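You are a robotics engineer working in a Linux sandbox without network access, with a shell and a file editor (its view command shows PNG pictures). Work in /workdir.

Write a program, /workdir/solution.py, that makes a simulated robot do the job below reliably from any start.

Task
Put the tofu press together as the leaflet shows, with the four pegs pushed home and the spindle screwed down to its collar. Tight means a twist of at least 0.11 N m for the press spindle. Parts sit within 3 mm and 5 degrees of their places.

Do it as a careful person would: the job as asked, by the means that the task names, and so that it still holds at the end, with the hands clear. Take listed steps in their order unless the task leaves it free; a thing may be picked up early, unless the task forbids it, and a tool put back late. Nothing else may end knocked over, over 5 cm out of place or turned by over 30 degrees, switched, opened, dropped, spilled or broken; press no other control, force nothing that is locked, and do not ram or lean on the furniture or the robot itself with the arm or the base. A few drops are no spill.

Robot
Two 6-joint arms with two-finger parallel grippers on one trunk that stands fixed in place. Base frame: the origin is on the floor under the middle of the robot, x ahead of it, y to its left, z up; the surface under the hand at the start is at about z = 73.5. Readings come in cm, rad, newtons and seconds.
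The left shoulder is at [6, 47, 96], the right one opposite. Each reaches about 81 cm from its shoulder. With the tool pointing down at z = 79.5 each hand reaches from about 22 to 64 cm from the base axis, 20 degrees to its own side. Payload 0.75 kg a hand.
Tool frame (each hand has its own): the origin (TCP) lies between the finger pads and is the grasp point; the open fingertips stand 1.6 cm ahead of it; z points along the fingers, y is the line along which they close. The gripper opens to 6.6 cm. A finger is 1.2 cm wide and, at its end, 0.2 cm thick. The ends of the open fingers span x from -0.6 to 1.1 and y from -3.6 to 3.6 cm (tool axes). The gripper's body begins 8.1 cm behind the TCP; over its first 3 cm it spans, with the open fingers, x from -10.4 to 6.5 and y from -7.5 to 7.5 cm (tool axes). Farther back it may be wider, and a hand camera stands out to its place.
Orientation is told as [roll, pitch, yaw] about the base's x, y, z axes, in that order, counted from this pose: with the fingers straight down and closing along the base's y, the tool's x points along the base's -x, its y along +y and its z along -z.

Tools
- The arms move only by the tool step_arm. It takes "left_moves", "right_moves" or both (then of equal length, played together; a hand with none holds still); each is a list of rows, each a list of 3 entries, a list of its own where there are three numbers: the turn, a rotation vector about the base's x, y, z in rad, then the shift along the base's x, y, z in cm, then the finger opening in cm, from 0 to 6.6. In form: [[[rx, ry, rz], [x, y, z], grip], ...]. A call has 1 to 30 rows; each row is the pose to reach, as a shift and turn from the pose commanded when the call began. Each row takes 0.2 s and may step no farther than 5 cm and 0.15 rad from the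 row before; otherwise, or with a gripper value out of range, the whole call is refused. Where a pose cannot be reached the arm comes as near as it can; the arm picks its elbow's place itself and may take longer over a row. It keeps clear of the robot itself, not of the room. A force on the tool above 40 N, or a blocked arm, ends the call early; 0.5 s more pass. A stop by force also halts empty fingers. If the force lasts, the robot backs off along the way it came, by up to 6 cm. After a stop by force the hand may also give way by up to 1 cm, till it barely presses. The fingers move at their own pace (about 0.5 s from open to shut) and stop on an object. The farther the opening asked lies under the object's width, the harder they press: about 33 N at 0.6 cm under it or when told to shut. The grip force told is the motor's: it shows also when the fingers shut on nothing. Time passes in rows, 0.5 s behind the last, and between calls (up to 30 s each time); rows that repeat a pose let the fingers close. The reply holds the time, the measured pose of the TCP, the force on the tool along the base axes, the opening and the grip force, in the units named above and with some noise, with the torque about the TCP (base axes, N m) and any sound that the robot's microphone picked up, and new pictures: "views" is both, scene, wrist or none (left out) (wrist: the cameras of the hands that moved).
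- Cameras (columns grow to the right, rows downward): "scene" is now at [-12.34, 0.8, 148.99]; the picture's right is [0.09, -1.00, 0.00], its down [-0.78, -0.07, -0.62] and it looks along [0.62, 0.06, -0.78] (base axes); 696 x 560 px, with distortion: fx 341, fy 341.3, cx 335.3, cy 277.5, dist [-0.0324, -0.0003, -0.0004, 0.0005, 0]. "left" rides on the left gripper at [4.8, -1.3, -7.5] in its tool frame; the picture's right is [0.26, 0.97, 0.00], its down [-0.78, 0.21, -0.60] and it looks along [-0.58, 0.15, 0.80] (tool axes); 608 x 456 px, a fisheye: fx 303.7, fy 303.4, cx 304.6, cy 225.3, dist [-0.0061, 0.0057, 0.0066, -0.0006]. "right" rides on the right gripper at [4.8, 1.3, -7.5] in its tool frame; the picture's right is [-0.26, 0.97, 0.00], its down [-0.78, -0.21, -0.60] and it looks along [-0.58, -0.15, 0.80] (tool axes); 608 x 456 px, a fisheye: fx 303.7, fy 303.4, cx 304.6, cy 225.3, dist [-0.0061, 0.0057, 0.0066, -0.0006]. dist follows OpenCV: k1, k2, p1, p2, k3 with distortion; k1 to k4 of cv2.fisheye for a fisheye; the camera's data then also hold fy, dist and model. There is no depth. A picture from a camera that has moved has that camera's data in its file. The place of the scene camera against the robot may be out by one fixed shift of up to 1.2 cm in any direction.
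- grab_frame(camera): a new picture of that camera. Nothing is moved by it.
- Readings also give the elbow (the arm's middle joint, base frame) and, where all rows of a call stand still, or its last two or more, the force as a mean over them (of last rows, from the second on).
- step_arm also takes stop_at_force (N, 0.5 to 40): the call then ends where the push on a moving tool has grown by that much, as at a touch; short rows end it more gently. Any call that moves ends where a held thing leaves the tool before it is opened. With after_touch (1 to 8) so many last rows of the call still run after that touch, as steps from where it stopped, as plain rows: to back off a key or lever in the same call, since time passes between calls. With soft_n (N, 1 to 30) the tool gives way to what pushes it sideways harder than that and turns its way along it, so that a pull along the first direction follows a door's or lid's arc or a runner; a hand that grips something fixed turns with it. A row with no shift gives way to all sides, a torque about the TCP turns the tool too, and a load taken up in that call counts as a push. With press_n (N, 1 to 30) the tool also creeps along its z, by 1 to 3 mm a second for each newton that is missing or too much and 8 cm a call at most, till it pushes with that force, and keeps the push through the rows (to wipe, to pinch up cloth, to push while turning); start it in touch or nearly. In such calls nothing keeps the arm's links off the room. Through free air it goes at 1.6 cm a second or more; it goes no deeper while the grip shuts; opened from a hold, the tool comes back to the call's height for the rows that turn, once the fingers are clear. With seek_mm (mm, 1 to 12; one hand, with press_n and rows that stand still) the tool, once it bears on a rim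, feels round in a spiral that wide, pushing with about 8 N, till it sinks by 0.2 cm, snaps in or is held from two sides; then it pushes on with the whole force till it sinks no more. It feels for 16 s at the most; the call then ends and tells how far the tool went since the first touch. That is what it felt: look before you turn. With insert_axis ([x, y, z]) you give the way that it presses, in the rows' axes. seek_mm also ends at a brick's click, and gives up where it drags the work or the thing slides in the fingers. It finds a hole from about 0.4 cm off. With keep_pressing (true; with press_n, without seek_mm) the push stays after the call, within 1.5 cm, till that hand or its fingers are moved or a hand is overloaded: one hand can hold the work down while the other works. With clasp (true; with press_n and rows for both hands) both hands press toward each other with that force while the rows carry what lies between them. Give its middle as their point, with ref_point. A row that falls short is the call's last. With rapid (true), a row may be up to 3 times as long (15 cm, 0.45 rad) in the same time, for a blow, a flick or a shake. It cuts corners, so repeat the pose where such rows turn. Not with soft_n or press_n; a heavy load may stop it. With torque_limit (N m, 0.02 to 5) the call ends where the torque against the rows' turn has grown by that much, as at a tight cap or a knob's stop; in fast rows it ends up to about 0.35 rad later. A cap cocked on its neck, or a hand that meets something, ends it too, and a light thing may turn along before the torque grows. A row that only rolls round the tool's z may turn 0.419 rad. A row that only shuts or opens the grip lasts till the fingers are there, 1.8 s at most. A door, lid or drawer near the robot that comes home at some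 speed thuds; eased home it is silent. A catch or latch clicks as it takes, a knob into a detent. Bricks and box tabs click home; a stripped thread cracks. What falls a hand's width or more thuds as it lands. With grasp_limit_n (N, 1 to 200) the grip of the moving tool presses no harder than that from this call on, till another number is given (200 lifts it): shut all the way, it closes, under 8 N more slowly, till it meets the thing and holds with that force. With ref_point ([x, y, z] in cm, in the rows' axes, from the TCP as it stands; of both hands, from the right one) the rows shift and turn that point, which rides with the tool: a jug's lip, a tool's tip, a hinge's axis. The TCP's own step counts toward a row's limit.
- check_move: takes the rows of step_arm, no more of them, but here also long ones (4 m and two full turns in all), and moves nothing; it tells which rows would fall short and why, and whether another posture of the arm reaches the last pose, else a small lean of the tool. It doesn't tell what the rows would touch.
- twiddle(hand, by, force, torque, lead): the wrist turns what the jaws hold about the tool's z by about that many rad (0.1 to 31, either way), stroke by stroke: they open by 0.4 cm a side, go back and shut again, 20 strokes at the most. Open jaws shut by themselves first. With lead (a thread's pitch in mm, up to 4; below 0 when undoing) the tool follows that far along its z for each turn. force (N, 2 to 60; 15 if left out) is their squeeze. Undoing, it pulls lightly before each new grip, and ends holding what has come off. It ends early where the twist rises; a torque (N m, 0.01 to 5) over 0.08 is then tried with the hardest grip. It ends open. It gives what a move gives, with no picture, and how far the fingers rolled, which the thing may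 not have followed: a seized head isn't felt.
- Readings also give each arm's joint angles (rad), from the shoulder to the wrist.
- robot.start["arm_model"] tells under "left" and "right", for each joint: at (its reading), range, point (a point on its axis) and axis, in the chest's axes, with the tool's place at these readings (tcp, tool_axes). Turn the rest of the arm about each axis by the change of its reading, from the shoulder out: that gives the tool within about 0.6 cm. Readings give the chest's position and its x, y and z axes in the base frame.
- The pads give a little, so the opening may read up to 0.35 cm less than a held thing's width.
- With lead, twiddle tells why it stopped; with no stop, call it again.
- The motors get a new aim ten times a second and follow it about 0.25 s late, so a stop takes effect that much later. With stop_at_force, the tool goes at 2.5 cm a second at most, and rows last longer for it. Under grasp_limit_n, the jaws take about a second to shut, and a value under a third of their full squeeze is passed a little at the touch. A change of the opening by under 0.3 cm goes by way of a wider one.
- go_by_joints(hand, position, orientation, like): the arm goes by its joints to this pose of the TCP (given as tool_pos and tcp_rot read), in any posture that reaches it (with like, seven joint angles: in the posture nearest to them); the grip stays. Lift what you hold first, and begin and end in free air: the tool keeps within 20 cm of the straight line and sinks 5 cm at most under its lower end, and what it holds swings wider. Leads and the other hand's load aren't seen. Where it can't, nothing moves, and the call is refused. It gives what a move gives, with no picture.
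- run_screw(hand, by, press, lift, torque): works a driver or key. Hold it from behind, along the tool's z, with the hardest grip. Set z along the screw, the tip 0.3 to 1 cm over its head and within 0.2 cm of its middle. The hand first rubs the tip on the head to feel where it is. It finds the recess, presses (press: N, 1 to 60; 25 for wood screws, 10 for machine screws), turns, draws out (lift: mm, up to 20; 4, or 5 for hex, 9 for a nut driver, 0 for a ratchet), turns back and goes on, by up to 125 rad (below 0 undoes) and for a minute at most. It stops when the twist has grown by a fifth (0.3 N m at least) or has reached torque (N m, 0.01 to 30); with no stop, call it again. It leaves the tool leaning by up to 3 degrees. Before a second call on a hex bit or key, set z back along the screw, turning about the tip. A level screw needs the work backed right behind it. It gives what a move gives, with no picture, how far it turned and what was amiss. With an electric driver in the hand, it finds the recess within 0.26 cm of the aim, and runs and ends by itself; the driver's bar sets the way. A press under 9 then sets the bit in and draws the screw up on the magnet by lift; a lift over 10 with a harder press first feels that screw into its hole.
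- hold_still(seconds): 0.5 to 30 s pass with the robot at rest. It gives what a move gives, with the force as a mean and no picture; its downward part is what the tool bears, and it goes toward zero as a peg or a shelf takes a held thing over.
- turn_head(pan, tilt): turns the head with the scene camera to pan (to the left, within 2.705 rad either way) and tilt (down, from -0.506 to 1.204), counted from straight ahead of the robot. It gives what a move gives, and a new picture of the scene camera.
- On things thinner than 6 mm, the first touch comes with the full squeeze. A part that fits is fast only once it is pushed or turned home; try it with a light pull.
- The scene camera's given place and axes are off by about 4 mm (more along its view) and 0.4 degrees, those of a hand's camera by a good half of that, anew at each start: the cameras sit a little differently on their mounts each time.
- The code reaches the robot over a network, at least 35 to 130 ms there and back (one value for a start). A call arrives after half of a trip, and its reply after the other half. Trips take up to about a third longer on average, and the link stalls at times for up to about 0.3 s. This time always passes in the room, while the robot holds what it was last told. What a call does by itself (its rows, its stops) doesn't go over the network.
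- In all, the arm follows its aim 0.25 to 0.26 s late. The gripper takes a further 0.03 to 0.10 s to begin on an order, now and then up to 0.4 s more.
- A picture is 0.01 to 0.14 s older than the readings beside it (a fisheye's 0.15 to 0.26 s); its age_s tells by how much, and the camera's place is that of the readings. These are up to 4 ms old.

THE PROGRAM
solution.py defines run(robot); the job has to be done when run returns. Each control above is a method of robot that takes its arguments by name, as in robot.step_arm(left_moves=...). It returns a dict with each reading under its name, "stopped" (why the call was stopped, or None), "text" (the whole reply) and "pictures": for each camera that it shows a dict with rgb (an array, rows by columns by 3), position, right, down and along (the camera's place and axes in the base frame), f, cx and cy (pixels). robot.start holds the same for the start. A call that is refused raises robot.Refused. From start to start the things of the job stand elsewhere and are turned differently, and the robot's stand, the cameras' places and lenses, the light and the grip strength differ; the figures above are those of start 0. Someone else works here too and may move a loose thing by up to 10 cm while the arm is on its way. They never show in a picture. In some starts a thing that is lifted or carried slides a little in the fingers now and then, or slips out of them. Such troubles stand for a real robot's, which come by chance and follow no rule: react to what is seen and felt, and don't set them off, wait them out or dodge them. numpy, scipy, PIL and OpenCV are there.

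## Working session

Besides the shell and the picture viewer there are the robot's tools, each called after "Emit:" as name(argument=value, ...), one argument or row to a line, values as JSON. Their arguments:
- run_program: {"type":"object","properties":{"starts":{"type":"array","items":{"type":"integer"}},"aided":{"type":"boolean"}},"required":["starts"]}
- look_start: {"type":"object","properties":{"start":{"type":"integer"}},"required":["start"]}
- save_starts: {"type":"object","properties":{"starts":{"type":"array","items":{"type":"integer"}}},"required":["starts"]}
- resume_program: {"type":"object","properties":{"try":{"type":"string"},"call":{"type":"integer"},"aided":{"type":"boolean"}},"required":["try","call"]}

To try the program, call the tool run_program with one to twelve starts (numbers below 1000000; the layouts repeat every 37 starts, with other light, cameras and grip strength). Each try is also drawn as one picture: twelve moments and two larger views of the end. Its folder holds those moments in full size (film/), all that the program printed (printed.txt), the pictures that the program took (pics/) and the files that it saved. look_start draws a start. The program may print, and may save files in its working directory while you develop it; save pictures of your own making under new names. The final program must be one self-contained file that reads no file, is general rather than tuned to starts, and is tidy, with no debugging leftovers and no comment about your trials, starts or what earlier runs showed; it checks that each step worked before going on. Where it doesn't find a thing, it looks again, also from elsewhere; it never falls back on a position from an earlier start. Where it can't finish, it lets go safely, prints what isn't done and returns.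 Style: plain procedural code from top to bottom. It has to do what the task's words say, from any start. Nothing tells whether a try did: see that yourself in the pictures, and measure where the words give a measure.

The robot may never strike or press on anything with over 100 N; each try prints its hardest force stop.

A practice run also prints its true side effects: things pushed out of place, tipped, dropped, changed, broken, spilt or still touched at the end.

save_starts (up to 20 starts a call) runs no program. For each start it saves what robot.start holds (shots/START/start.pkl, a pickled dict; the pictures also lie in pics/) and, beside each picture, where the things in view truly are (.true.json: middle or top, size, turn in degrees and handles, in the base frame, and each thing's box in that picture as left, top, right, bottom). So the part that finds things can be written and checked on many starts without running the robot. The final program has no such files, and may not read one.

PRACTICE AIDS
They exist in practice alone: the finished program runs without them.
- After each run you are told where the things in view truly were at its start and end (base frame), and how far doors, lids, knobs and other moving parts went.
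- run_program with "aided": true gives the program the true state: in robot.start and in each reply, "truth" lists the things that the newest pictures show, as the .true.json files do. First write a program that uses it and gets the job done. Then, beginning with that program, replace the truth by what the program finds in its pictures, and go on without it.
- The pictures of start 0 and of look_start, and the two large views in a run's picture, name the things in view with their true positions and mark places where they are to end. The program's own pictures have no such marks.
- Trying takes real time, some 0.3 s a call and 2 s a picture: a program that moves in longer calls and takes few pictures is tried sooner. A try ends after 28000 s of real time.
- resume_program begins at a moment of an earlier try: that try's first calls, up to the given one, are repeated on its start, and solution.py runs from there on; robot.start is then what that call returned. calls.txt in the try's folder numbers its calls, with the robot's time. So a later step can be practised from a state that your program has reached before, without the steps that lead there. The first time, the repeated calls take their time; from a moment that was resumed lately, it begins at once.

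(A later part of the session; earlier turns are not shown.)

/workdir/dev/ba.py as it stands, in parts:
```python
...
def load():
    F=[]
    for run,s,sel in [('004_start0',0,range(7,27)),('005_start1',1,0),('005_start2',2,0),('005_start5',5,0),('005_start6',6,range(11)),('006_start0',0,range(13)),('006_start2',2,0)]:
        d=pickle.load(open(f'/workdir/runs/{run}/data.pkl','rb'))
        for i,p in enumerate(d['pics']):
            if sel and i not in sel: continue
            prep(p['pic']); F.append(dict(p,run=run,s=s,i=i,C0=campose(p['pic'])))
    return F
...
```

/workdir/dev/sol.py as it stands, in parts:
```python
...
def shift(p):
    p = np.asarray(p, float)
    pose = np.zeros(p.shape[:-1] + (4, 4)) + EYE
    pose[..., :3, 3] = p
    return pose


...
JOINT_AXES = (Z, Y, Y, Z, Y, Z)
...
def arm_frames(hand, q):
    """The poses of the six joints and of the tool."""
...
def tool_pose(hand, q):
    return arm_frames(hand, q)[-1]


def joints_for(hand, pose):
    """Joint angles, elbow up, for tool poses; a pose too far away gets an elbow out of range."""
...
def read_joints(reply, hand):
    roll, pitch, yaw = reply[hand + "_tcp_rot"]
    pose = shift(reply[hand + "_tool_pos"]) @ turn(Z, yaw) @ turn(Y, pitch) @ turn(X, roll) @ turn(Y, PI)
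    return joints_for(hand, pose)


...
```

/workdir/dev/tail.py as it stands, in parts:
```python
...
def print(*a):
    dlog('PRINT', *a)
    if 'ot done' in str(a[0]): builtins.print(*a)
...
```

```bash
cd /workdir && grep -v "stops so far" runs/007_start2/log.txt | cut -c1-190 | head -230
```

```text
   1    3.0 run.get_bearings l n2 e[-0.27  0.09  0.56] F[3.9, -2.4, 4.8] M[-0.01, -0.08, 0.14] w6.61
   2    5.6 run.get_bearings r n2 e[-0.33 -0.02  0.52] F[4.6, 2.3, 5.4] M[0.05, -0.09, -0.09] w6.61
   4   10.9 look_at.travel l n12 e[ 0.02 -0.15 -1.05] F[-9.1, 9.4, -6.0] M[0.13, 0.04, -0.09] w6.61
   7   15.4 look_at.travel r n10 e[-0.07  0.02 -0.99] F[-6.8, -6.5, -2.8] M[-0.18, 0.08, 0.14] w6.61
  10   20.0 survey.travel l n11 e[-0.28  0.1   0.75] F[4.6, -2.7, 5.5] M[0.0, 0.08, 0.08] w6.61
  11   22.8 survey.travel r n10 e[-0.32 -0.18  0.52] F[3.2, 2.1, 5.2] M[0.07, -0.04, 0.0] w6.61
  13   23.6 LOOK s 0.1s bed:105/0.81 bed [-8.53 -0.04 89.96] 
  14   28.0 look_at.travel l n16 e[ 0.01 -0.27 -0.76] F[-9.3, 7.1, -4.3] M[0.0, -0.04, 0.04] w6.61
  16   28.8 LOOK l 0.1s bed:296/0.74 bed [-8.53 -0.06 89.94] 
  17   32.3 look_at.travel r n12 e[ 0.03  0.17 -1.  ] F[-12.5, 0.5, -3.2] M[-0.06, -0.17, 0.02] w6.61
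  19   33.1 LOOK r 0.1s bed:169/0.82 bed [-8.53 -0.04 89.91] 
  20   35.5 look_at.travel r n7 e[-0.14  0.07 -0.56] F[-16.4, 3.0, 0.6] M[-0.16, 0.16, -0.02] w6.61
  22   36.3 LOOK r 0.1s bed:29/0.70 bed [-8.53 -0.03 89.93] 
  23   40.6 look_at.travel l n16 e[-0.21  0.09 -0.4 ] F[-10.0, 7.8, -3.3] M[0.09, 0.04, 0.13] w6.61
  25   41.4 LOOK l 0.1s bed:390/0.68 bed [-8.53 -0.04 89.93] 
  25   41.4 SURVEY 5.6s {'mat': [56.2, 2.3, 74.7, 1.0], 'bed': [47.7, 2.3, 74.8, 1.0], 'beam': [45.7, 22.9, 74.7, 1.0], 'long side 1': [45.7, 43.4, 75.0, 1.0], 'long side 2': [45.7, 38.9, 75
  25   41.4 JOB left upright
  27   57.2 take.travel r n41 e[0.26 0.1  0.21] F[1.6, 1.6, 3.0] M[-0.04, -0.07, -0.12] w5.0
  29   58.0 LOOK r 0.1s upright 1:160/0.81 bed [-8.52 -0.04 89.91] 
  30   59.3 settle.glide r n2 e[-0.04 -0.14 -0.14] F[-8.5, -3.3, 4.2] M[-0.06, -0.08, -0.1] w5.0
  31   60.3 settle.glide r n1 e[ 0.04 -0.04  0.05] F[-0.7, -0.2, -5.2] M[-0.06, -0.04, 0.05] w5.0
  32   61.7 settle.glide r n3 e[-0.02 -0.08 -0.05] F[-9.8, -5.2, 3.8] M[0.11, 0.02, 0.03] w5.0
  34   62.5 LOOK r 0.1s upright 1:61/0.82 bed [-8.52 -0.04 89.91] 
  35   63.6 settle.glide r n1 e[-0.04  0.1   0.  ] F[-8.7, -3.9, 4.6] M[-0.1, -0.07, -0.08] w5.0
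  36   64.6 settle.glide r n1 e[ 0.03 -0.04 -0.05] F[6.9, 3.2, -6.3] M[0.05, 0.05, 0.07] w5.0
  37   65.8 GRIP right upright 1 w 1.93 2.0 at [ 0.67  0.   11.42] z [-0.94  0.   -0.34] tilt 70 off [-0.05 -0.   -0.02 -0.   -0.   -0.  ]
  38   67.1 lift.glide r n2 e[ 0.08 -0.05 -0.36] F[10.4, 4.8, -8.8] M[0.03, -0.11, -0.06] w1.93
  39   73.3 travel.travel l n27 e[-0.22  0.09  0.47] F[4.7, -1.8, 4.6] M[-0.05, -0.08, -0.11] w6.61
  41   84.6 place.travel r n49 e[-0.02 -0.23 -0.69] F[3.6, 2.4, 1.7] M[-0.09, 0.08, 0.1] w1.93 mis[ 0.62 -0.21  4.69][-0.9 -1.9 -0.5]
  42   89.2 watch.travel l n18 e[-0.36  0.   -1.1 ] F[-12.7, 5.7, 1.2] M[0.19, 0.11, 0.04] w6.61 mis[ 0.61 -0.31  4.59][-1.1 -2.  -0.5]
  45   90.0 LOOK lr 0.2s bed:386/0.73 upright 1:177/0.74 upright 2:8/0.72 bed [-8.51 -0.05 89.93]  mis[ 0.08 -0.44  4.47][-1.5  0.5 -0.2]
  46   91.3 settle.glide r n1 e[-0.17 -0.16 -0.25] F[-12.2, -13.3, 3.2] M[0.0, 0.17, 0.05] w1.93 mis[ 0.33 -0.05  3.64][ 0.6 -0.9  0.6]
  47   92.4 settle.glide r n1 e[-0.03  0.05 -0.02] F[-8.7, -8.6, 2.0] M[-0.08, 0.01, 0.13] w1.93 mis[-0.06 -0.13  3.89][-0.5  0.1 -0.2]
  48   93.4 settle.glide r n1 e[-0.1  -0.06 -0.25] F[0.9, 2.7, -4.3] M[0.0, -0.03, -0.11] w1.93 mis[ 0.16 -0.07  3.65][ 0.2 -0.5  0.3]
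  49   94.4 settle.glide r n1 e[ 0.1  -0.03 -0.01] F[7.0, 6.7, -3.6] M[-0.12, -0.11, 0.19] w1.93 mis[0.09 0.21 3.89][ 0.5 -0.3  0. ]
  52   95.2 LOOK lr 0.2s bed:363/0.74 upright 1:184/0.72 upright 2:10/0.75 bed [-8.51 -0.05 89.92]  mis[0.08 0.19 3.9 ][ 0.3 -0.3 -0. ]
  53   96.5 settle.glide r n1 e[ 0.03  0.03 -0.21] F[16.3, 14.8, -4.6] M[-0.11, 0.03, 0.09] w1.93 mis[-0.02 -0.    3.69][-0.2 -0.  -0.2]
  54   97.5 settle.glide r n1 e[-0.11 -0.02 -0.34] F[17.4, 17.6, -5.6] M[-0.08, -0.01, -0.09] w1.93 mis[ 0.04 -0.16  3.56][-0.2 -0.1  0.2]
  55   98.5 settle.glide r n1 e[0.07 0.03 0.34] F[-2.3, -2.4, -4.6] M[0.03, -0.08, -0.07] w1.93 mis[-0.06  0.08  4.24][ 0.1  0.2 -0. ]
  56   99.5 settle.glide r n1 e[0.04 0.03 0.03] F[5.9, 4.3, 0.9] M[-0.13, 0.04, 0.05] w1.93 mis[-0.09 -0.02  3.93][-0.3  0.3 -0.2]
  59  100.3 LOOK lr 0.2s bed:363/0.75 upright 1:188/0.73 peg 2:10/0.54 bed [-8.51 -0.05 89.95]  mis[-0.1  -0.02  3.93][-0.3  0.4 -0.2]
  60  101.6 settle.glide r n1 e[-0.07 -0.04 -0.16] F[3.6, 2.2, -6.7] M[0.07, -0.04, -0.08] w1.93 mis[ 0.08 -0.06  3.74][ 0.1 -0.2  0.3]
  61  102.6 settle.glide r n1 e[-0.    0.04  0.3 ] F[-2.9, -4.3, -4.3] M[0.05, -0.12, -0.04] w1.93 mis[-0.07  0.05  4.2 ][0.2 0.1 0.1]
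  62  103.6 settle.glide r n1 e[-0.1   0.01 -0.23] F[4.4, 4.3, 1.2] M[-0.11, 0.07, 0.07] w1.93 mis[-0.02 -0.15  3.67][-0.2  0.1  0. ]
  63  104.6 settle.glide r n1 e[-0.06 -0.08 -0.3 ] F[-11.8, -11.9, -0.2] M[0.05, 0.03, -0.04] w1.93 mis[ 0.16 -0.09  3.6 ][-0.1 -0.4  0. ]
  66  105.4 LOOK lr 0.2s bed:354/0.76 upright 1:186/0.73 upright 2:8/0.71 bed [-8.51 -0.06 89.96]  mis[ 0.14 -0.07  3.62][-0.2 -0.5  0. ]
  67  106.7 settle.glide r n1 e[ 0.    0.03 -0.08] F[7.5, 7.3, -4.7] M[-0.14, 0.07, 0.08] w1.93 mis[-0.01 -0.07  3.82][-0.3 -0.1 -0.1]
  68  107.7 settle.glide r n1 e[0.14 0.04 0.14] F[16.5, 16.9, -6.3] M[-0.02, 0.12, 0.08] w1.93 mis[-0.05  0.16  4.04][ 0.1  0.  -0.3]
  69  108.7 settle.glide r n1 e[-0.02  0.01  0.02] F[13.7, 14.8, -4.8] M[-0.08, -0.06, -0.08] w1.93 mis[-0.04  0.02  3.92][0.2 0.2 0.1]
  70  109.7 settle.glide r n1 e[-0.02 -0.02 -0.01] F[5.6, 4.7, 1.1] M[-0.13, 0.04, 0.09] w1.93 mis[ 0.02 -0.02  3.89][ 0.  -0.   0.1]
  73  110.5 LOOK lr 0.2s bed:361/0.75 upright 1:189/0.74 upright 2:8/0.71 bed [-8.51 -0.06 89.95]  mis[ 0.06 -0.03  3.87][-0.  -0.   0.1]
  74  111.9 push_in.glide r n1 e[0.03 0.03 0.44] F[-7.3, -7.7, 2.2] M[-0.07, 0.05, 0.09] w1.93 mis[-0.14  0.14  4.01][ 0.5  0.5 -0.2]
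  75  113.1 push_in.glide r n2 e[-0.18 -0.01  0.32] F[-14.0, -14.7, 1.0] M[0.04, -0.05, -0.02] w1.93 mis[ 0.02 -0.16  3.58][ 0.1 -0.1  0.3]
  76  114.3 push_in.glide r n2 e[0.01 0.05 0.64] F[-6.4, -6.7, 2.1] M[-0.07, 0.02, 0.09] w1.93 mis[-0.15  0.13  3.61][0.6 0.5 0.4]
  79  115.1 LOOK lr 0.2s bed:358/0.75 upright 1:194/0.74 upright 2:9/0.71 peg 2:10/0.55 bed [-8.52 -0.07 89.96]  mis[-0.16  0.16  3.63][0.6 0.5 0.3]
  82  116.2 LOOK lr 0.2s bed:354/0.75 upright 1:195/0.75 upright 2:10/0.72 bed [-8.53 -0.07 89.92]  mis[-0.16  0.16  3.63][0.6 0.6 0.3]
  83  117.5 settle.glide r n1 e[-0.   -0.08  0.25] F[7.5, 8.6, -6.8] M[0.08, -0.1, -0.04] w1.93 mis[0.08 0.02 4.15][0.1 0.  0.2]
  84  118.8 settle.glide r n1 e[0.1  0.09 0.4 ] F[-12.5, -13.3, 1.4] M[0.09, -0.06, -0.03] w1.93 mis[-0.14  0.11  4.31][ 0.1  0.2 -0. ]
  85  119.8 settle.glide r n1 e[-0.02 -0.05 -0.45] F[18.0, 16.9, -5.3] M[-0.03, -0.03, 0.12] w1.93 mis[ 0.07 -0.05  3.45][-0.2 -0.1 -0.2]
  86  120.8 settle.glide r n1 e[-0.15 -0.01 -0.02] F[-3.1, -3.7, -4.9] M[0.06, -0.02, -0.05] w1.93 mis[ 0.09 -0.15  3.88][ 0.  -0.4  0.3]
  89  121.6 LOOK lr 0.2s bed:377/0.76 upright 1:185/0.73 upright 2:9/0.71 peg 2:9/0.54 bed [-8.53 -0.07 89.92]  mis[ 0.02 -0.12  3.91][0.2 0.  0.2]
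  90  122.9 settle.glide r n1 e[-0.03 -0.1   0.09] F[-10.1, -9.6, 1.8] M[0.1, 0.0, -0.06] w1.93 mis[0.09 0.01 3.99][0.2 0.1 0.2]
  91  123.9 settle.glide r n1 e[-0.    0.01  0.07] F[-10.0, -11.0, 2.6] M[0.04, -0.02, 0.12] w1.93 mis[-0.02  0.07  3.98][ 0.3  0.  -0.1]
  92  124.9 settle.glide r n1 e[ 0.01  0.03 -0.17] F[-14.6, -14.1, 2.3] M[0.07, -0.03, -0.02] w1.93 mis[-0.01 -0.04  3.73][-0.2 -0.1 -0. ]
  93  125.9 settle.glide r n1 e[ 0.07  0.   -0.25] F[17.5, 17.1, -5.8] M[-0.13, 0.07, 0.07] w1.93 mis[0.01 0.02 3.64][-0.2 -0.1 -0.2]
  96  126.7 LOOK lr 0.2s bed:354/0.75 upright 1:178/0.76 upright 2:9/0.70 bed [-8.52 -0.07 89.93]  mis[0.04 0.02 3.64][-0.2 -0.1 -0.3]
  97  128.0 push_in.glide r n1 e[ 0.02 -0.05  0.03] F[-9.6, -8.6, 3.5] M[-0.09, 0.02, -0.01] w1.93 mis[ 0.06 -0.03  3.37][-0.2 -0.   0. ]
  98  128.9 push_in.glide r n1 e[ 0.05 -0.02  0.17] F[0.0, -0.7, 2.5] M[-0.09, 0.06, 0.1] w1.93 mis[-0.02  0.04  3.22][-0.1  0.2 -0.2]
 101  129.8 LOOK lr 0.2s bed:366/0.75 upright 1:180/0.75 upright 2:8/0.72 peg 2:8/0.54 bed [-8.53 -0.08 89.86]  mis[-0.01  0.02  3.19][-0.1  0.2 -0.1]
 102  131.5 push_in.glide r n3 e[-0.   -0.04  0.31] F[-3.6, -4.8, 2.4] M[-0.05, 0.01, 0.08] w1.93 mis[-0.02  0.    2.56][ 0.   0.3 -0.2]
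 103  132.9 push_in.glide r n3 e[ 0.   -0.02  0.28] F[-0.7, -1.9, 2.8] M[-0.29, 0.13, 0.16] w1.93 mis[-0.03  0.02  1.73][ 0.1  0.2 -0.2]
 104  134.3 push_in.glide r n3 e[0.01 0.02 0.17] F[-11.5, -12.0, 3.6] M[-0.07, 0.07, 0.08] w1.93 mis[-0.05 -0.03  0.81][-0.2  0.2 -0.2]
 105  135.7 push_in.glide r n3 e[0.04 0.1  0.76] F[-1.8, -2.6, 3.5] M[-0.14, 0.11, 0.13] w1.93 mis[-0.26  0.11  0.61][ 0.3  0.8 -0.2]
 108  136.4 LOOK lr 0.2s bed:342/0.75 upright 1:174/0.70 bed [-8.53 -0.08 89.91]  mis[-0.03  0.05  0.51][ 0.  -0.4 -0.2]
 109  138.1 settle.glide r n3 e[-0.03 -0.01  0.05] F[6.3, 6.3, -6.3] M[0.09, -0.07, -0.03] w1.93 mis[0.02 0.04 3.95][ 0.4 -0.1  0. ]
 110  139.1 settle.glide r n1 e[0.01 0.01 0.2 ] F[-7.9, -6.3, 2.7] M[-0.06, -0.08, 0.0] w1.93 mis[-0.09  0.01  4.1 ][ 0.   0.4 -0.2]
 111  140.1 settle.glide r n1 e[-0.08 -0.03  0.08] F[-15.3, -14.2, 1.7] M[0.11, -0.06, -0.08] w1.93 mis[ 0.07 -0.06  3.98][ 0.1 -0.2  0.3]
 112  141.1 settle.glide r n1 e[ 0.1  -0.01 -0.07] F[4.1, 4.3, 1.3] M[-0.1, 0.03, 0.09] w1.93 mis[0.01 0.06 3.82][-0.3 -0.  -0.4]
 115  141.9 LOOK lr 0.2s bed:341/0.78 upright 1:174/0.73 peg 2:8/0.52 bed [-8.53 -0.07 89.9 ]  mis[-0.03  0.07  3.79][-0.2  0.3 -0.4]
 116  143.2 settle.glide r n1 e[-0.05  0.01  0.02] F[-11.9, -13.1, 1.5] M[0.06, -0.06, -0.03] w1.93 mis[ 0.04 -0.09  3.92][-0.2 -0.2  0. ]
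 117  144.2 settle.glide r n1 e[-0.13 -0.   -0.24] F[-12.7, -11.6, 3.2] M[-0.04, -0.08, -0.12] w1.93 mis[ 0.07 -0.22  3.66][-0.4 -0.3  0.3]
 118  145.2 settle.glide r n1 e[ 0.1   0.04 -0.21] F[12.2, 11.1, -5.5] M[0.01, -0.02, 0.08] w1.93 mis[-0.07  0.17  3.7 ][ 0.3  0.2 -0.1]
 119  146.2 settle.glide r n1 e[-0.12  0.01 -0.09] F[1.4, 2.6, -6.1] M[0.07, -0.09, -0.05] w1.93 mis[-0.02 -0.15  3.81][-0.1  0.1  0.2]
 122  147.0 LOOK lr 0.2s bed:373/0.76 upright 1:181/0.73 upright 2:8/0.74 peg 2:9/0.52 bed [-8.52 -0.07 89.91]  mis[-0.04 -0.12  3.83][-0.1  0.1  0.2]
 123  148.3 settle.glide r n1 e[0.14 0.06 0.23] F[14.4, 14.6, -6.5] M[0.06, -0.01, 0.15] w1.93 mis[-0.14  0.19  4.14][ 0.2  0.4 -0.3]
 124  149.3 settle.glide r n1 e[-0.01 -0.11  0.08] F[-3.7, -3.2, -5.2] M[0.08, -0.06, -0.01] w1.93 mis[ 0.16 -0.02  3.98][-0.  -0.3 -0.1]
 125  150.3 settle.glide r n1 e[-0.04  0.13  0.16] F[-12.5, -12.4, 2.0] M[-0.09, 0.06, 0.05] w1.93 mis[-0.12  0.02  4.06][ 0.3 -0.   0. ]
 126  151.3 settle.glide r n1 e[-0.06 -0.    0.23] F[-5.7, -4.4, -4.0] M[0.09, -0.09, -0.02] w1.93 mis[-0.01 -0.04  4.13][0.1 0.1 0.2]
 129  152.1 LOOK lr 0.2s bed:373/0.75 upright 1:178/0.73 upright 2:9/0.77 peg 2:9/0.53 bed [-8.52 -0.07 89.92]  mis[ 0.   -0.03  4.16][0.1 0.1 0.3]
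 130  153.4 push_in.glide r n1 e[ 0.12 -0.04 -0.43] F[-14.3, -13.6, 2.1] M[0.08, -0.09, -0.08] w1.93 mis[0.07 0.11 3.44][-0.1 -0.1 -0.2]
 131  154.4 push_in.glide r n1 e[ 0.07  0.05 -0.15] F[9.7, 8.3, -6.3] M[0.04, 0.03, 0.09] w1.93 mis[-0.03  0.07  3.41][-0.  -0.1 -0.3]
 132  155.3 push_in.glide r n1 e[ 0.07  0.01 -0.16] F[13.5, 13.5, -5.6] M[-0.06, 0.07, 0.1] w1.93 mis[-0.    0.07  3.1 ][-0.  -0.1 -0.3]
 133  156.3 push_in.glide r n1 e[ 0.01 -0.02 -0.29] F[-3.3, -3.0, 2.4] M[-0.1, 0.08, 0.07] w1.93 mis[0.01 0.   2.67][-0.1  0.1 -0.1]
 136  157.1 LOOK lr 0.2s bed:366/0.74 upright 1:175/0.76 peg 2:9/0.53 bed [-8.53 -0.09 89.9 ]  mis[0.02 0.03 2.67][-0.1  0.1 -0.1]
 137  158.6 push_in.glide r n2 e[ 0.04 -0.02 -0.03] F[-5.4, -4.9, 3.8] M[-0.1, 0.11, 0.14] w1.93 mis[-0.    0.01  2.14][-0.1  0.1 -0.1]
 138  159.8 push_in.glide r n2 e[ 0.07 -0.02  0.14] F[-2.7, -2.3, 3.9] M[-0.17, 0.14, 0.06] w1.93 mis[-0.06  0.04  1.51][-0.2  0.4 -0. ]
 139  161.2 push_in.glide r n3 e[-0.03  0.02 -0.09] F[-1.9, -2.6, 3.0] M[-0.12, 0.04, 0.07] w1.93 mis[-0.05 -0.03  0.47][ 0.   0.1 -0.1]
 140  162.4 push_in.glide r n2 e[0.04 0.03 0.29] F[-13.2, -12.5, 5.1] M[-0.1, 0.05, 0.01] w1.93 mis[-0.09 -0.    0.06][-0.2  0.3 -0.3]
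 141  163.4 push_in.glide r n1 e[0.02 0.06 0.35] F[-14.5, -14.6, 4.1] M[0.05, 0.05, -0.14] w1.93 mis[-0.1   0.07  0.05][ 0.2  0.2 -0. ]
 144  164.2 LOOK lr 0.2s bed:327/0.76 upright 1:171/0.71 bed [-8.53 -0.09 89.9 ]  mis[-0.05  0.04  0.06][ 0.1 -0.1  0.1]
 145  165.5 place.glide r n1 e[0.01 0.02 0.  ] F[1.2, 1.7, 2.2] M[-0.24, 0.24, 0.15] w1.93 mis[-0.13  0.08  0.07][0.3 0.1 0.1]
 147  168.5 back_off.glide r n5 e[0.24 0.06 0.28] F[13.6, 13.2, -5.2] M[-0.11, -0.03, -0.08] w5.04 mis[-0.13  0.08  0.07][0.3 0.1 0.1]
 150  169.3 LOOK lr 0.2s bed:533/0.78 upright 1:176/0.73 upright 2:23/0.70 peg 2:9/0.55 bed [-8.53 -0.08 89.95]  mis[-0.04  0.04  0.04][-0.   0.2 -0.2]
 150  169.3 JOB right upright
 151  174.4 take.travel r n18 e[0.39 0.13 0.48] F[9.4, 1.9, -4.3] M[-0.02, -0.11, -0.18] w5.04
 153  175.2 LOOK r 0.1s upright 2:43/0.81 bed [-8.53 -0.08 89.94] 
 154  176.6 settle.glide r n2 e[ 0.04 -0.04  0.21] F[8.5, 1.0, -4.6] M[-0.1, 0.12, -0.04] w5.04
 155  177.6 settle.glide r n1 e[-0.11 -0.04 -0.1 ] F[-5.3, -1.5, 3.1] M[0.13, -0.02, 0.03] w5.04
 156  179.0 settle.glide r n3 e[0.1  0.17 0.2 ] F[9.1, 1.8, -4.2] M[-0.15, 0.15, 0.03] w5.04
 158  179.7 LOOK r 0.1s upright 2:77/0.80 bed [-8.53 -0.08 89.93] 
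 159  180.8 settle.glide r n1 e[-0.   -0.01 -0.13] F[1.6, 0.3, 3.9] M[0.06, 0.18, -0.07] w5.04
 160  181.8 settle.glide r n1 e[ 0.04 -0.03  0.  ] F[8.8, 1.6, -5.5] M[0.03, 0.06, 0.11] w5.04
 161  183.0 GRIP right upright 2 w 1.93 2.0 at [0.65 0.   8.66] z [-0.77  0.   -0.64] tilt 49 off [ 0.03  0.    0.05  0.    0.   -0.  ]
 162  184.6 lift.glide r n4 e[-0.06 -0.04 -0.05] F[-0.6, 0.5, -6.1] M[0.04, -0.22, 0.11] w1.93
 163  189.6 place.travel r n20 e[-0.22  0.04 -0.63] F[-9.7, -4.6, 1.2] M[0.0, -0.14, 0.0] w1.93 mis[ 0.12 -0.29  4.76][-0.4 -1.1  0.2]
 164  196.5 watch.travel l n25 e[-0.56 -0.04 -0.36] F[1.0, -1.8, 3.5] M[0.12, 0.04, 0.07] w6.61 mis[ 0.08 -0.18  4.77][-0.4 -0.9  0.2]
 167  197.3 LOOK lr 0.2s bed:306/0.78 upright 2:134/0.80 bed [-8.54 -0.05 90.  ]  mis[ 0.04 -0.23  4.5 ][-0.5  0.   0.3]
 168  198.6 settle.glide r n1 e[ 0.01 -0.06 -0.14] F[-0.8, -0.5, 2.4] M[-0.13, -0.04, -0.1] w1.93 mis[ 0.1  -0.02  3.75][-0.2 -0.3  0.3]
 169  199.6 settle.glide r n1 e[ 0.02 -0.02 -0.12] F[11.4, 6.1, -4.5] M[-0.05, 0.02, 0.03] w1.93 mis[0.05 0.02 3.77][-0.  -0.2  0.2]
 170  200.6 settle.glide r n1 e[-0.02  0.02  0.05] F[11.7, 5.9, -4.0] M[-0.11, 0.09, 0.06] w1.93 mis[-0.02  0.    3.95][ 0.1  0.  -0.2]
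 171  201.5 settle.glide r n1 e[-0.06  0.07  0.01] F[-9.4, -5.4, 1.0] M[0.03, -0.11, -0.1] w1.93 mis[-0.12 -0.01  3.91][0.3 0.3 0.2]
 174  202.3 LOOK lr 0.2s bed:299/0.78 upright 2:138/0.80 bed [-8.54 -0.04 90.01]  mis[-0.15 -0.    3.91][0.3 0.3 0.2]
 175  203.7 settle.glide r n1 e[ 0.01  0.02 -0.01] F[4.5, 2.8, -5.4] M[-0.1, -0.02, 0.14] w1.93 mis[-0.01 -0.02  3.89][-0.2 -0.1 -0.3]
 178  204.5 LOOK lr 0.2s bed:291/0.77 upright 2:138/0.80 bed [-8.53 -0.04 90.01]  mis[ 0.01 -0.    3.89][-0.2 -0.1 -0.2]
 179  206.0 push_in.glide r n1 e[-0.08 -0.05 -0.1 ] F[-2.8, -0.1, 2.4] M[-0.05, -0.07, -0.05] w1.93 mis[ 0.02 -0.12  3.5 ][-0.3  0.2 -0.2]
 180  207.0 push_in.glide r n1 e[0.02 0.05 0.09] F[-4.5, -3.5, 2.5] M[-0.1, 0.1, 0.04] w1.93 mis[-0.06  0.05  3.38][0.2 0.1 0.1]
 181  208.0 push_in.glide r n1 e[0.08 0.01 0.33] F[2.1, 0.3, 6.4] M[-0.16, 0.21, 0.22] w1.93 mis[-0.1   0.09  3.33][ 0.   0.6 -0.1]
 184  208.8 LOOK lr 0.2s bed:288/0.78 upright 2:125/0.81 bed [-8.54 -0.03 90.02]  mis[-0.05  0.05  3.32][-0.   0.4 -0.2]
 185  210.5 push_in.glide r n3 e[ 0.09 -0.02  0.13] F[1.0, 0.5, 3.4] M[-0.07, 0.13, 0.05] w1.93 mis[-0.    0.05  2.33][-0.3  0.2 -0.4]
 186  211.9 push_in.glide r n3 e[0.06 0.03 0.08] F[1.6, -0.6, 4.3] M[-0.13, 0.13, 0.07] w1.93 mis[-0.07  0.03  1.48][-0.3  0.2 -0.5]
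 187  213.3 push_in.glide r n3 e[0.06 0.04 0.11] F[1.8, 0.1, 3.5] M[-0.15, 0.13, 0.06] w1.93 mis[-0.08  0.05  0.71][-0.2  0.3 -0.5]
 188  214.6 push_in.glide r n3 e[0.   0.02 0.24] F[1.5, -1.1, 4.3] M[-0.25, 0.15, 0.1] w1.93 mis[-0.08  0.    0.04][-0.   0.3 -0.4]
 189  215.6 push_in.glide r n1 e[0.01 0.04 0.33] F[-5.3, -5.1, 4.3] M[-0.02, 0.29, 0.02] w1.93 mis[-0.09  0.01  0.04][ 0.   0.3 -0. ]
 192  216.4 LOOK lr 0.2s bed:283/0.77 upright 2:117/0.80 bed [-8.53 -0.03 90.05]  mis[-0.05 -0.02  0.03][-0.   0.  -0.1]
 193  217.7 place.glide r n1 e[-0.01 -0.    0.01] F[-4.8, -4.0, 2.9] M[-0.18, 0.14, -0.16] w1.93 mis[-0.05 -0.01  0.04][0.1 0.  0.1]
 195  220.7 back_off.glide r n5 e[-0.03  0.14  0.27] F[9.5, 5.4, -4.3] M[0.03, -0.12, -0.1] w5.04 mis[-0.05 -0.01  0.04][0.1 0.  0.1]
 198  221.5 LOOK lr 0.2s bed:389/0.78 upright 2:147/0.81 bed [-8.52 -0.03 90.  ]  mis[-0.04  0.    0.02][0. 0. 0.]
 198  221.5 JOB lower left peg
 199  229.0 take.travel r n17 e[0.09 0.26 0.48] F[7.3, 3.6, -3.3] M[0.02, 0.08, -0.18] w3.04
 201  229.8 LOOK r 0.1s bed:14/0.53 peg 1:58/0.72 peg 2:45/0.72 peg 3:60/0.77 peg 4:46/0.81 bed [-8.53 -0.03 89.99] 
 202  231.2 settle.glide r n2 e[-0.22 -0.04 -0.09] F[2.5, 0.3, 3.9] M[-0.01, 0.08, 0.04] w3.04
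 203  232.1 settle.glide r n1 e[-0.17 -0.09 -0.21] F[-4.8, -0.7, 1.6] M[-0.04, 0.1, -0.09] w3.04
 204  233.1 settle.glide r n1 e[0.32 0.28 0.36] F[1.2, 1.4, -4.2] M[-0.1, 0.09, -0.05] w3.04
 205  234.1 settle.glide r n1 e[-0.17 -0.14 -0.16] F[2.1, 0.5, 3.5] M[0.07, -0.06, 0.06] w3.04
 206  235.5 settle.glide r n3 e[-0.14 -0.07 -0.04] F[0.4, 1.2, 3.8] M[-0.08, 0.09, -0.03] w3.04
 208  236.3 LOOK r 0.1s peg 1:70/0.75 peg 2:42/0.82 peg 3:37/0.77 bed [-8.53 -0.03 89.99] 
 209  237.4 settle.glide r n1 e[-0.09 -0.   -0.  ] F[0.5, 0.9, 3.1] M[-0.09, 0.11, -0.07] w3.04
 210  238.4 settle.glide r n1 e[-0.05  0.05 -0.05] F[-7.6, -5.0, 4.7] M[0.03, 0.06, 0.12] w3.01
 211  239.6 GRIP right peg 1 w 0.42 0.8 at [ 0.6 -0.   2.7] z [-1.  0.  0.] tilt 0 off [-0.03 -0.   -0.05  0.    0.   -0.  ]
 212  241.0 lift.glide r n3 e[0.22 0.13 0.22] F[-1.4, -0.4, -5.9] M[0.09, -0.08, -0.04] w0.42
 213  247.7 travel.travel l n25 e[-0.34  0.33  0.75] F[4.5, -2.5, 6.0] M[-0.01, -0.12, 0.14] w6.61
 214  252.6 hand_over.travel r n20 e[-0.09  0.05 -0.78] F[-4.2, -5.8, 4.8] M[-0.18, 0.08, 0.02] w0.42
 215  257.9 take.travel l n22 e[ 0.08  0.03 -1.25] F[-8.1, 9.0, -0.9] M[0.15, 0.02, 0.04] w3.81
 218  258.6 LOOK lr 0.1s bed:21/0.67 peg 1:88/0.62 peg 4:10/0.84 bed [-8.52 -0.03 89.97] 
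 219  259.9 settle.glide l n1 e[ 0.07  0.03 -0.3 ] F[12.3, -10.6, 0.7] M[0.15, 0.05, 0.02] w3.81
 220  260.9 settle.glide l n1 e[-0.01 -0.03 -0.07] F[12.0, -12.7, 1.0] M[0.12, -0.01, 0.07] w3.81
 221  262.3 settle.glide l n3 e[-0.07  0.01 -0.01] F[0.9, -0.8, 3.5] M[0.13, 0.05, 0.04] w3.81
 224  263.1 LOOK lr 0.1s peg 1:66/0.68 peg 4:12/0.84 bed [-8.52 -0.03 89.97] 
 225  264.4 settle.glide l n1 e[-0.04  0.01 -0.46] F[5.0, -5.4, 2.9] M[0.18, 0.05, -0.01] w3.81
 226  265.4 settle.glide l n1 e[-0.11  0.01  0.38] F[-0.9, -0.7, -5.4] M[-0.16, -0.06, 0.03] w3.81
 227  266.4 settle.glide l n1 e[ 0.04 -0.03  0.11] F[1.5, -2.0, 3.7] M[0.15, 0.05, -0.02] w3.81
 228  267.3 settle.glide l n1 e[-0.04 -0.05  0.02] F[-6.1, 5.2, -0.7] M[0.09, -0.05, -0.08] w3.81
 229  268.5 GRIP left peg 1 w 1.44 1.6 at [-0.26  0.26  6.71] z [ 0.61 -0.61 -0.5 ] tilt 47 off [ 0.07 -0.   -0.06  0.    0.   -0.  ]
 231  271.9 back_off.glide r n5 e[-0.05  0.04 -0.2 ] F[5.1, 4.8, -6.5] M[-0.12, 0.14, -0.1] w3.81
 232  276.0 place.travel l n16 e[-0.32  0.07  0.19] F[1.7, -1.0, 4.1] M[0.1, 0.03, 0.06] w1.44 mis[-0.08  0.06  6.53][-0.2 -0.9  0.1]
 234  284.4 watch.travel r n33 e[-0.26 -0.09 -0.37] F[-7.6, -7.7, 3.8] M[0.09, 0.2, -0.03] w6.61 mis[-0.01 -0.08  6.64][-0.3 -1.1 -0.1]
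 237  285.2 LOOK lr 0.2s bed:413/0.76 peg 1:89/0.70 bed [-8.5  -0.04 90.  ]  mis[ 0.05 -0.3   6.71][-0.5 -1.5 -0.1]
 238  286.7 settle.glide l n2 e[-0.11  0.12 -0.02] F[-4.4, 6.5, 2.5] M[-0.11, 0.04, -0.03] w1.44 mis[-0.07 -0.14  5.01][-0.4 -0.1 -0.2]
 239  287.7 settle.glide l n1 e[ 0.02  0.04 -0.04] F[-3.8, 6.8, 3.4] M[-0.04, 0.03, -0.06] w1.44 mis[ 0.01 -0.07  4.88][-0.1 -0.  -0.3]
 240  288.7 settle.glide l n1 e[ 0.14 -0.07  0.27] F[3.4, -8.0, -0.1] M[0.03, -0.01, -0.06] w1.44 mis[-0.16  0.29  4.76][0.4 0.2 0.2]
 241  289.7 settle.glide l n1 e[-0.05  0.02 -0.06] F[-2.9, 4.3, 3.5] M[0.05, 0.0, 0.06] w1.44 mis[ 0.05 -0.06  4.95][-0.1 -0.2 -0. ]
 244  290.5 LOOK lr 0.2s bed:445/0.76 peg 1:75/0.67 bed [-8.5  -0.03 90.  ]  mis[ 0.05 -0.09  4.94][-0.  -0.2 -0.1]
 245  291.7 settle.glide l n1 e[ 0.04 -0.07  0.09] F[2.0, -2.2, -0.9] M[0.08, -0.01, -0.04] w1.44 mis[-0.01  0.11  4.86][-0.1 -0.   0. ]
 246  292.7 settle.glide l n1 e[-0.08 -0.03 -0.07] F[0.6, -1.0, 2.1] M[0.03, -0.01, 0.13] w1.44 mis[ 0.1  -0.03  4.98][-0.  -0.2  0.2]
 247  293.7 settle.glide l n1 e[-0.05  0.15 -0.19] F[-3.5, 5.9, 2.8] M[-0.05, 0.08, -0.1] w1.44 mis[ 0.01 -0.24  4.95][ 0.   0.1 -0.4]
 248  294.7 settle.glide l n1 e[-0.05 -0.1   0.24] F[0.1, -1.4, 0.3] M[0.13, 0.04, 0.01] w1.44 mis[-0.08  0.25  4.95][ 0.1 -0.2  0.1]
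 251  295.5 LOOK lr 0.2s bed:473/0.75 peg 1:89/0.67 bed [-8.5  -0.03 89.99]  mis[-0.08  0.29  4.95][ 0.2 -0.2  0.2]
 252  296.8 settle.glide l n1 e[ 0.14 -0.11  0.09] F[-2.0, 2.7, 2.9] M[0.11, 0.03, 0.01] w1.44 mis[-0.01  0.2   4.76][0.5 0.2 0.3]
 253  297.8 settle.glide l n1 e[-0.05  0.06 -0.05] F[-3.2, 4.2, 1.3] M[-0.04, -0.04, 0.02] w1.44 mis[-0.02 -0.12  4.95][-0.4  0.   0. ]
 254  298.8 settle.glide l n1 e[-0.04 -0.04 -0.04] F[-3.7, 4.4, 4.2] M[0.09, 0.03, 0.01] w1.44 mis[ 0.06 -0.01  4.94][-0.1 -0.  -0.2]
 255  299.8 settle.glide l n1 e[-0.04 -0.04  0.12] F[3.6, -8.5, -0.1] M[0.02, 0.03, 0.09] w1.44 mis[-0.06  0.1   4.94][-0.1 -0.  -0. ]
 258  300.6 LOOK lr 0.2s bed:458/0.75 peg 1:75/0.71 bed [-8.5  -0.03 89.99]  mis[-0.01  0.1   4.95][0.  0.  0.1]
 259  301.9 settle.glide l n1 e[ 0.01  0.03 -0.1 ] F[0.3, -1.8, 3.7] M[0.12, 0.01, 0.02] w1.44 mis[ 0.05 -0.03  4.89][ 0.4 -0.   0.1]
 260  302.8 settle.glide l n1 e[ 0.02 -0.05  0.07] F[0.0, -0.6, -0.2] M[0.07, 0.0, 0.02] w1.44 mis[0.   0.05 4.88][-0.3 -0.1 -0.1]
 261  303.8 settle.glide l n1 e[ 0.11 -0.09  0.07] F[5.1, -6.6, 0.1] M[0.07, -0.03, 0.08] w1.44 mis[-0.04  0.11  4.79][-0.1  0.5  0.4]
 262  304.8 settle.glide l n1 e[-0.11  0.02 -0.06] F[4.0, -5.3, 0.2] M[-0.04, -0.03, -0.04] w1.44 mis[ 0.04 -0.11  5.01][-0.4 -0.1  0.1]
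 265  305.6 LOOK lr 0.2s bed:445/0.75 peg 1:75/0.69 bed [-8.5  -0.02 90.  ]  mis[ 0.01 -0.16  5.03][-0.5 -0.2  0. ]
 266  306.9 push_in.glide l n1 e[-0.05  0.06 -0.01] F[-3.7, 4.7, 3.5] M[0.1, 0.01, 0.0] w1.44 mis[-0.04 -0.03  4.77][ 0.2  0.  -0.1]
 267  307.9 push_in.glide l n1 e[-0.02  0.13 -0.07] F[-4.6, 7.1, 2.7] M[0.09, -0.02, 0.07] w1.44 mis[-0.03 -0.13  4.45][ 0.1 -0.1 -0. ]
 268  308.9 push_in.glide l n1 e[-0.1   0.11 -0.11] F[-5.5, 7.2, 2.7] M[0.0, 0.01, 0.1] w1.44 mis[ 0.02 -0.13  4.23][ 0.2 -0.2  0.1]
 269  310.1 push_in.glide l n2 e[-0.08  0.09 -0.06] F[-6.1, 6.5, 3.1] M[-0.01, -0.04, 0.06] w1.44 mis[-0.01 -0.1   3.9 ][ 0.  -0.1  0.1]
 272  310.8 LOOK lr 0.2s bed:462/0.76 peg 1:57/0.69 bed [-8.5  -0.01 90.03]  mis[ 0.04 -0.1   3.88][ 0.1 -0.2  0.2]
 273  312.6 push_in.glide l n3 e[-0.07  0.01 -0.1 ] F[-5.5, 6.3, 2.9] M[-0.1, 0.0, -0.01] w1.44 mis[ 0.06 -0.08  3.1 ][ 0.   0.1 -0.2]
 274  313.9 push_in.glide l n3 e[-0.07  0.02 -0.06] F[-6.5, 6.6, 2.6] M[-0.09, -0.04, -0.01] w1.44 mis[ 0.02 -0.05  2.3 ][ 0.   0.  -0.2]
 275  315.3 push_in.glide l n3 e[-0.08  0.01 -0.07] F[-5.7, 7.5, 2.7] M[-0.06, -0.02, 0.02] w1.44 mis[ 0.05 -0.06  1.51][-0.   0.  -0.1]
 276  316.7 push_in.glide l n3 e[-0.15  0.05 -0.12] F[-6.2, 6.4, 3.1] M[0.06, -0.02, 0.11] w1.44 mis[ 0.06 -0.12  0.78][ 0.  -0.1 -0.2]
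 277  318.1 push_in.glide l n3 e[-0.18 -0.01 -0.11] F[-7.7, 7.6, 3.7] M[-0.11, -0.05, 0.01] w1.44 mis[ 0.11 -0.07  0.01][-0.  -0.2 -0.1]
 278  319.1 push_in.glide l n1 e[-0.3  -0.02 -0.11] F[-9.2, 9.2, 5.8] M[-0.03, -0.03, 0.05] w1.44 mis[ 0.11 -0.09  0.  ][-0.2 -0.2 -0.2]
 281  319.9 LOOK lr 0.2s bed:463/0.76 peg 1:27/0.54 bed [-8.5  -0.03 90.02]  mis[ 0.04 -0.05  0.03][ 0.1  0.2 -0.1]
 282  321.1 place.glide l n1 e[ 0.01 -0.01  0.  ] F[-3.7, 2.9, 5.4] M[-0.03, 0.03, -0.04] w1.44 mis[ 0.06 -0.02  0.02][ 0.4  0.  -0.3]
 284  324.1 back_off.glide l n5 e[ 0.14  0.02 -0.  ] F[6.0, -6.9, -5.1] M[-0.08, -0.03, -0.01] w3.81 mis[ 0.06 -0.02  0.02][ 0.4  0.  -0.3]
 287  324.9 LOOK lr 0.2s bed:549/0.75 peg 1:62/0.67 bed [-8.49 -0.02 89.99]  mis[ 0.07 -0.07  0.01][ 0.  -0.2 -0.3]
 287  324.9 JOB lower right peg
 288  333.8 take.travel r n25 e[-0.04  0.41  0.2 ] F[1.8, 0.8, 3.1] M[0.08, -0.05, 0.08] w3.81
 290  334.6 LOOK r 0.1s bed:20/0.43 peg 2:62/0.74 peg 3:42/0.75 peg 4:58/0.77 bed [-8.49 -0.03 90.  ] 
 291  336.0 settle.glide r n2 e[-0.12 -0.03 -0.02] F[-0.5, -0.5, 3.0] M[0.0, 0.1, 0.07] w3.81
 292  337.4 settle.glide r n3 e[-0.21 -0.11 -0.01] F[-2.4, -1.8, 3.3] M[-0.08, 0.11, -0.09] w3.81
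 294  338.1 LOOK r 0.1s peg 2:70/0.78 peg 3:42/0.81 peg 4:33/0.83 bed [-8.49 -0.03 90.  ] 
 295  339.3 settle.glide r n1 e[ 0.05 -0.    0.18] F[-4.6, -5.2, 12.4] M[0.07, 0.23, 0.05] w3.71
 296  340.3 settle.glide r n1 e[0.03 0.1  0.08] F[0.6, 0.9, 10.6] M[-0.29, 0.09, 0.04] w3.78
 297  341.2 settle.glide r n1 e[-0.    0.12  0.06] F[-1.5, -1.3, 10.0] M[0.19, 0.04, 0.14] w3.78
 298  342.2 settle.glide r n1 e[0.01 0.11 0.06] F[-0.9, 0.5, 10.4] M[0.22, 0.14, 0.12] w3.78
 299  343.4 GRIP right peg 2 w 0.66 0.8 at [0.6 0.  2.7] z [-1.  0. -0.] tilt 0 off [ 0.05 -0.    0.08  0.    0.    0.  ]
 300  344.8 lift.glide r n3 e[ 0.33 -0.   -0.21] F[0.2, 0.5, -5.8] M[0.1, -0.07, 0.07] w0.66
 301  350.5 hand_over.travel r n21 e[-0.07  0.04 -0.76] F[-5.1, -5.4, 4.5] M[-0.18, 0.08, 0.03] w0.66
 302  355.0 take.travel l n18 e[ 0.21  0.2  -0.89] F[-12.1, 9.0, -1.3] M[0.11, -0.1, 0.13] w4.62
 305  355.8 LOOK lr 0.1s peg 2:87/0.76 bed [-8.49 -0.03 89.97] 
 306  357.2 settle.glide l n2 e[-0.08 -0.04 -0.36] F[13.6, -10.4, -1.5] M[0.19, 0.03, -0.05] w4.62
 307  358.2 settle.glide l n1 e[-0.04  0.05 -0.25] F[5.1, -6.5, -2.7] M[0.16, -0.06, 0.13] w4.62
 308  359.2 settle.glide l n1 e[-0.01  0.01  0.18] F[-2.2, 0.3, -4.4] M[0.12, -0.05, 0.11] w4.62
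 309  360.6 settle.glide l n3 e[0.15 0.02 0.05] F[1.2, -1.0, 3.3] M[0.15, 0.06, -0.04] w4.62
 312  361.4 LOOK lr 0.1s peg 2:88/0.76 bed [-8.49 -0.03 89.95] 
 313  362.6 settle.glide l n1 e[ 0.03 -0.01 -0.09] F[2.6, -1.3, 2.8] M[0.14, 0.04, -0.03] w4.62
 314  363.6 settle.glide l n1 e[-0.02 -0.01 -0.07] F[-9.6, 9.4, -0.3] M[0.09, -0.13, 0.03] w4.62
 315  364.8 GRIP left peg 2 w 1.44 1.6 at [-0.38  0.38  6.55] z [ 0.7  -0.7  -0.17] tilt 63 off [-0.02 -0.   -0.08 -0.    0.01  0.  ]
 317  368.2 back_off.glide r n5 e[-0.02  0.07 -0.05] F[5.8, 4.6, -6.4] M[-0.15, 0.14, -0.12] w3.74
 318  373.6 travel.travel r n23 e[-0.31 -0.41  0.71] F[0.0, 0.8, -4.4] M[0.08, -0.09, -0.12] w6.54
 319  377.7 place.travel l n16 e[-0.19  0.08  0.03] F[1.2, -0.6, 3.8] M[0.1, 0.08, 0.05] w1.44 mis[-0.03 -0.02  6.39][-0.2 -0.6 -0.7]
 320  383.7 watch.travel r n25 e[-0.52 -0.   -0.67] F[1.6, -0.2, 3.5] M[0.08, -0.03, 0.17] w6.54 mis[-0.04 -0.17  6.47][-0.3 -0.6 -0.9]
 323  384.4 LOOK lr 0.1s bed:239/0.79 peg 2:86/0.80 peg 3:40/0.71 peg 4:21/0.67 bed [-8.5  -0.01 89.95]  mis[-0.01 -0.21  6.62][-0.1 -0.6 -0.6]
```

View /workdir/start0/pics/000_scene.png

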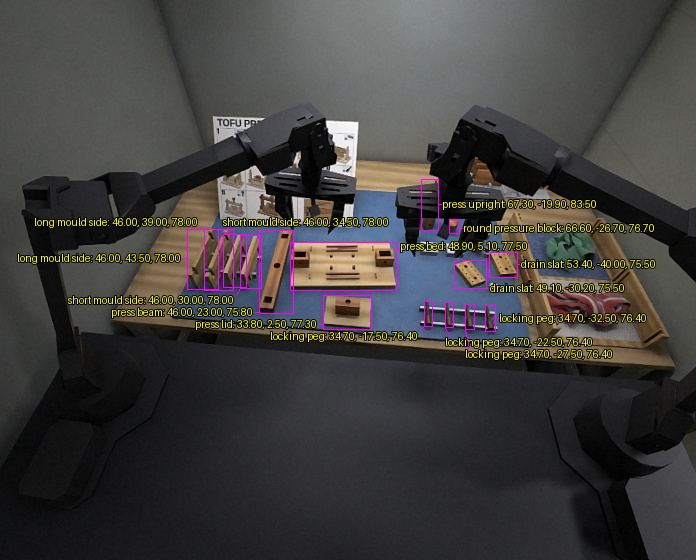

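```bash
cd /workdir/dev && cat > j1.py <<'E'
from dv import *
import matplotlib; matplotlib.use('Agg')
import matplotlib.pyplot as plt
def calls(d):
    out=[];f=open(f'/workdir/runs/{d}/calls.pkl','rb')
    while 1:
        try: out.append(pickle.load(f))
        except EOFError: return out
def series(d,h):
    R=[]
    for c in calls(d):
        if c['k']!='step_arm' or h+'_moves' not in c['kw']: continue
        a=c['arms'][h];T0=tool_pose(h,a['command']);cs=[]
        for r,s,g in c['kw'][h+'_moves']:
            T=shift(T0[:3,3]+s);T[:3,:3]=Rotation.from_rotvec(r).as_matrix()@T0[:3,:3];cs.append(joints_for(h,T))
        q=read_joints(c['r'],h);fr=arm_frames(h,q)
        F=np.array(c['r'][h+'_force']);M=np.array(c['r'][h+'_ft_torque'])
        tau=np.array([f[:3,ax]@(np.cross((fr[6][:3,3]-f[:3,3])/100,F)+M) for f,ax in zip(fr,JOINT_AXES)])
        R.append(dict(n=c['n'],c0=a['command'],cs=np.array(cs),q0=a['read'],q=q,tau=tau,who=c['who'],stop=c['r']['stopped'],sag=a['sag'],band=a['band'],ja=c['r'][h+'_joint angles']))
    return R
if __name__=='__main__':
    R=series('007_start2','right')
    np.set_printoptions(precision=1,suppress=True,linewidth=200,formatter={'float':lambda x:f'{x:6.1f}'})
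    for r in R:
        if 45<r['n']<100 or 108<r['n']<130: print(r['n'],r['who'][:4],'dc',(r['cs'][-1]-r['c0'])[:3]*1e3,'dq',(r['q']-r['q0'])[:3]*1e3,'e',(r['cs'][-1]-r['q'])*1e3,'tau',-r['tau'][:3])
E
python j1.py
```

```text
Traceback (most recent call last):
  File "/workdir/dev/j1.py", line 2, in <module>
    import matplotlib; matplotlib.use('Agg')
    ^^^^^^^^^^^^^^^^^
ModuleNotFoundError: No module named 'matplotlib'
```

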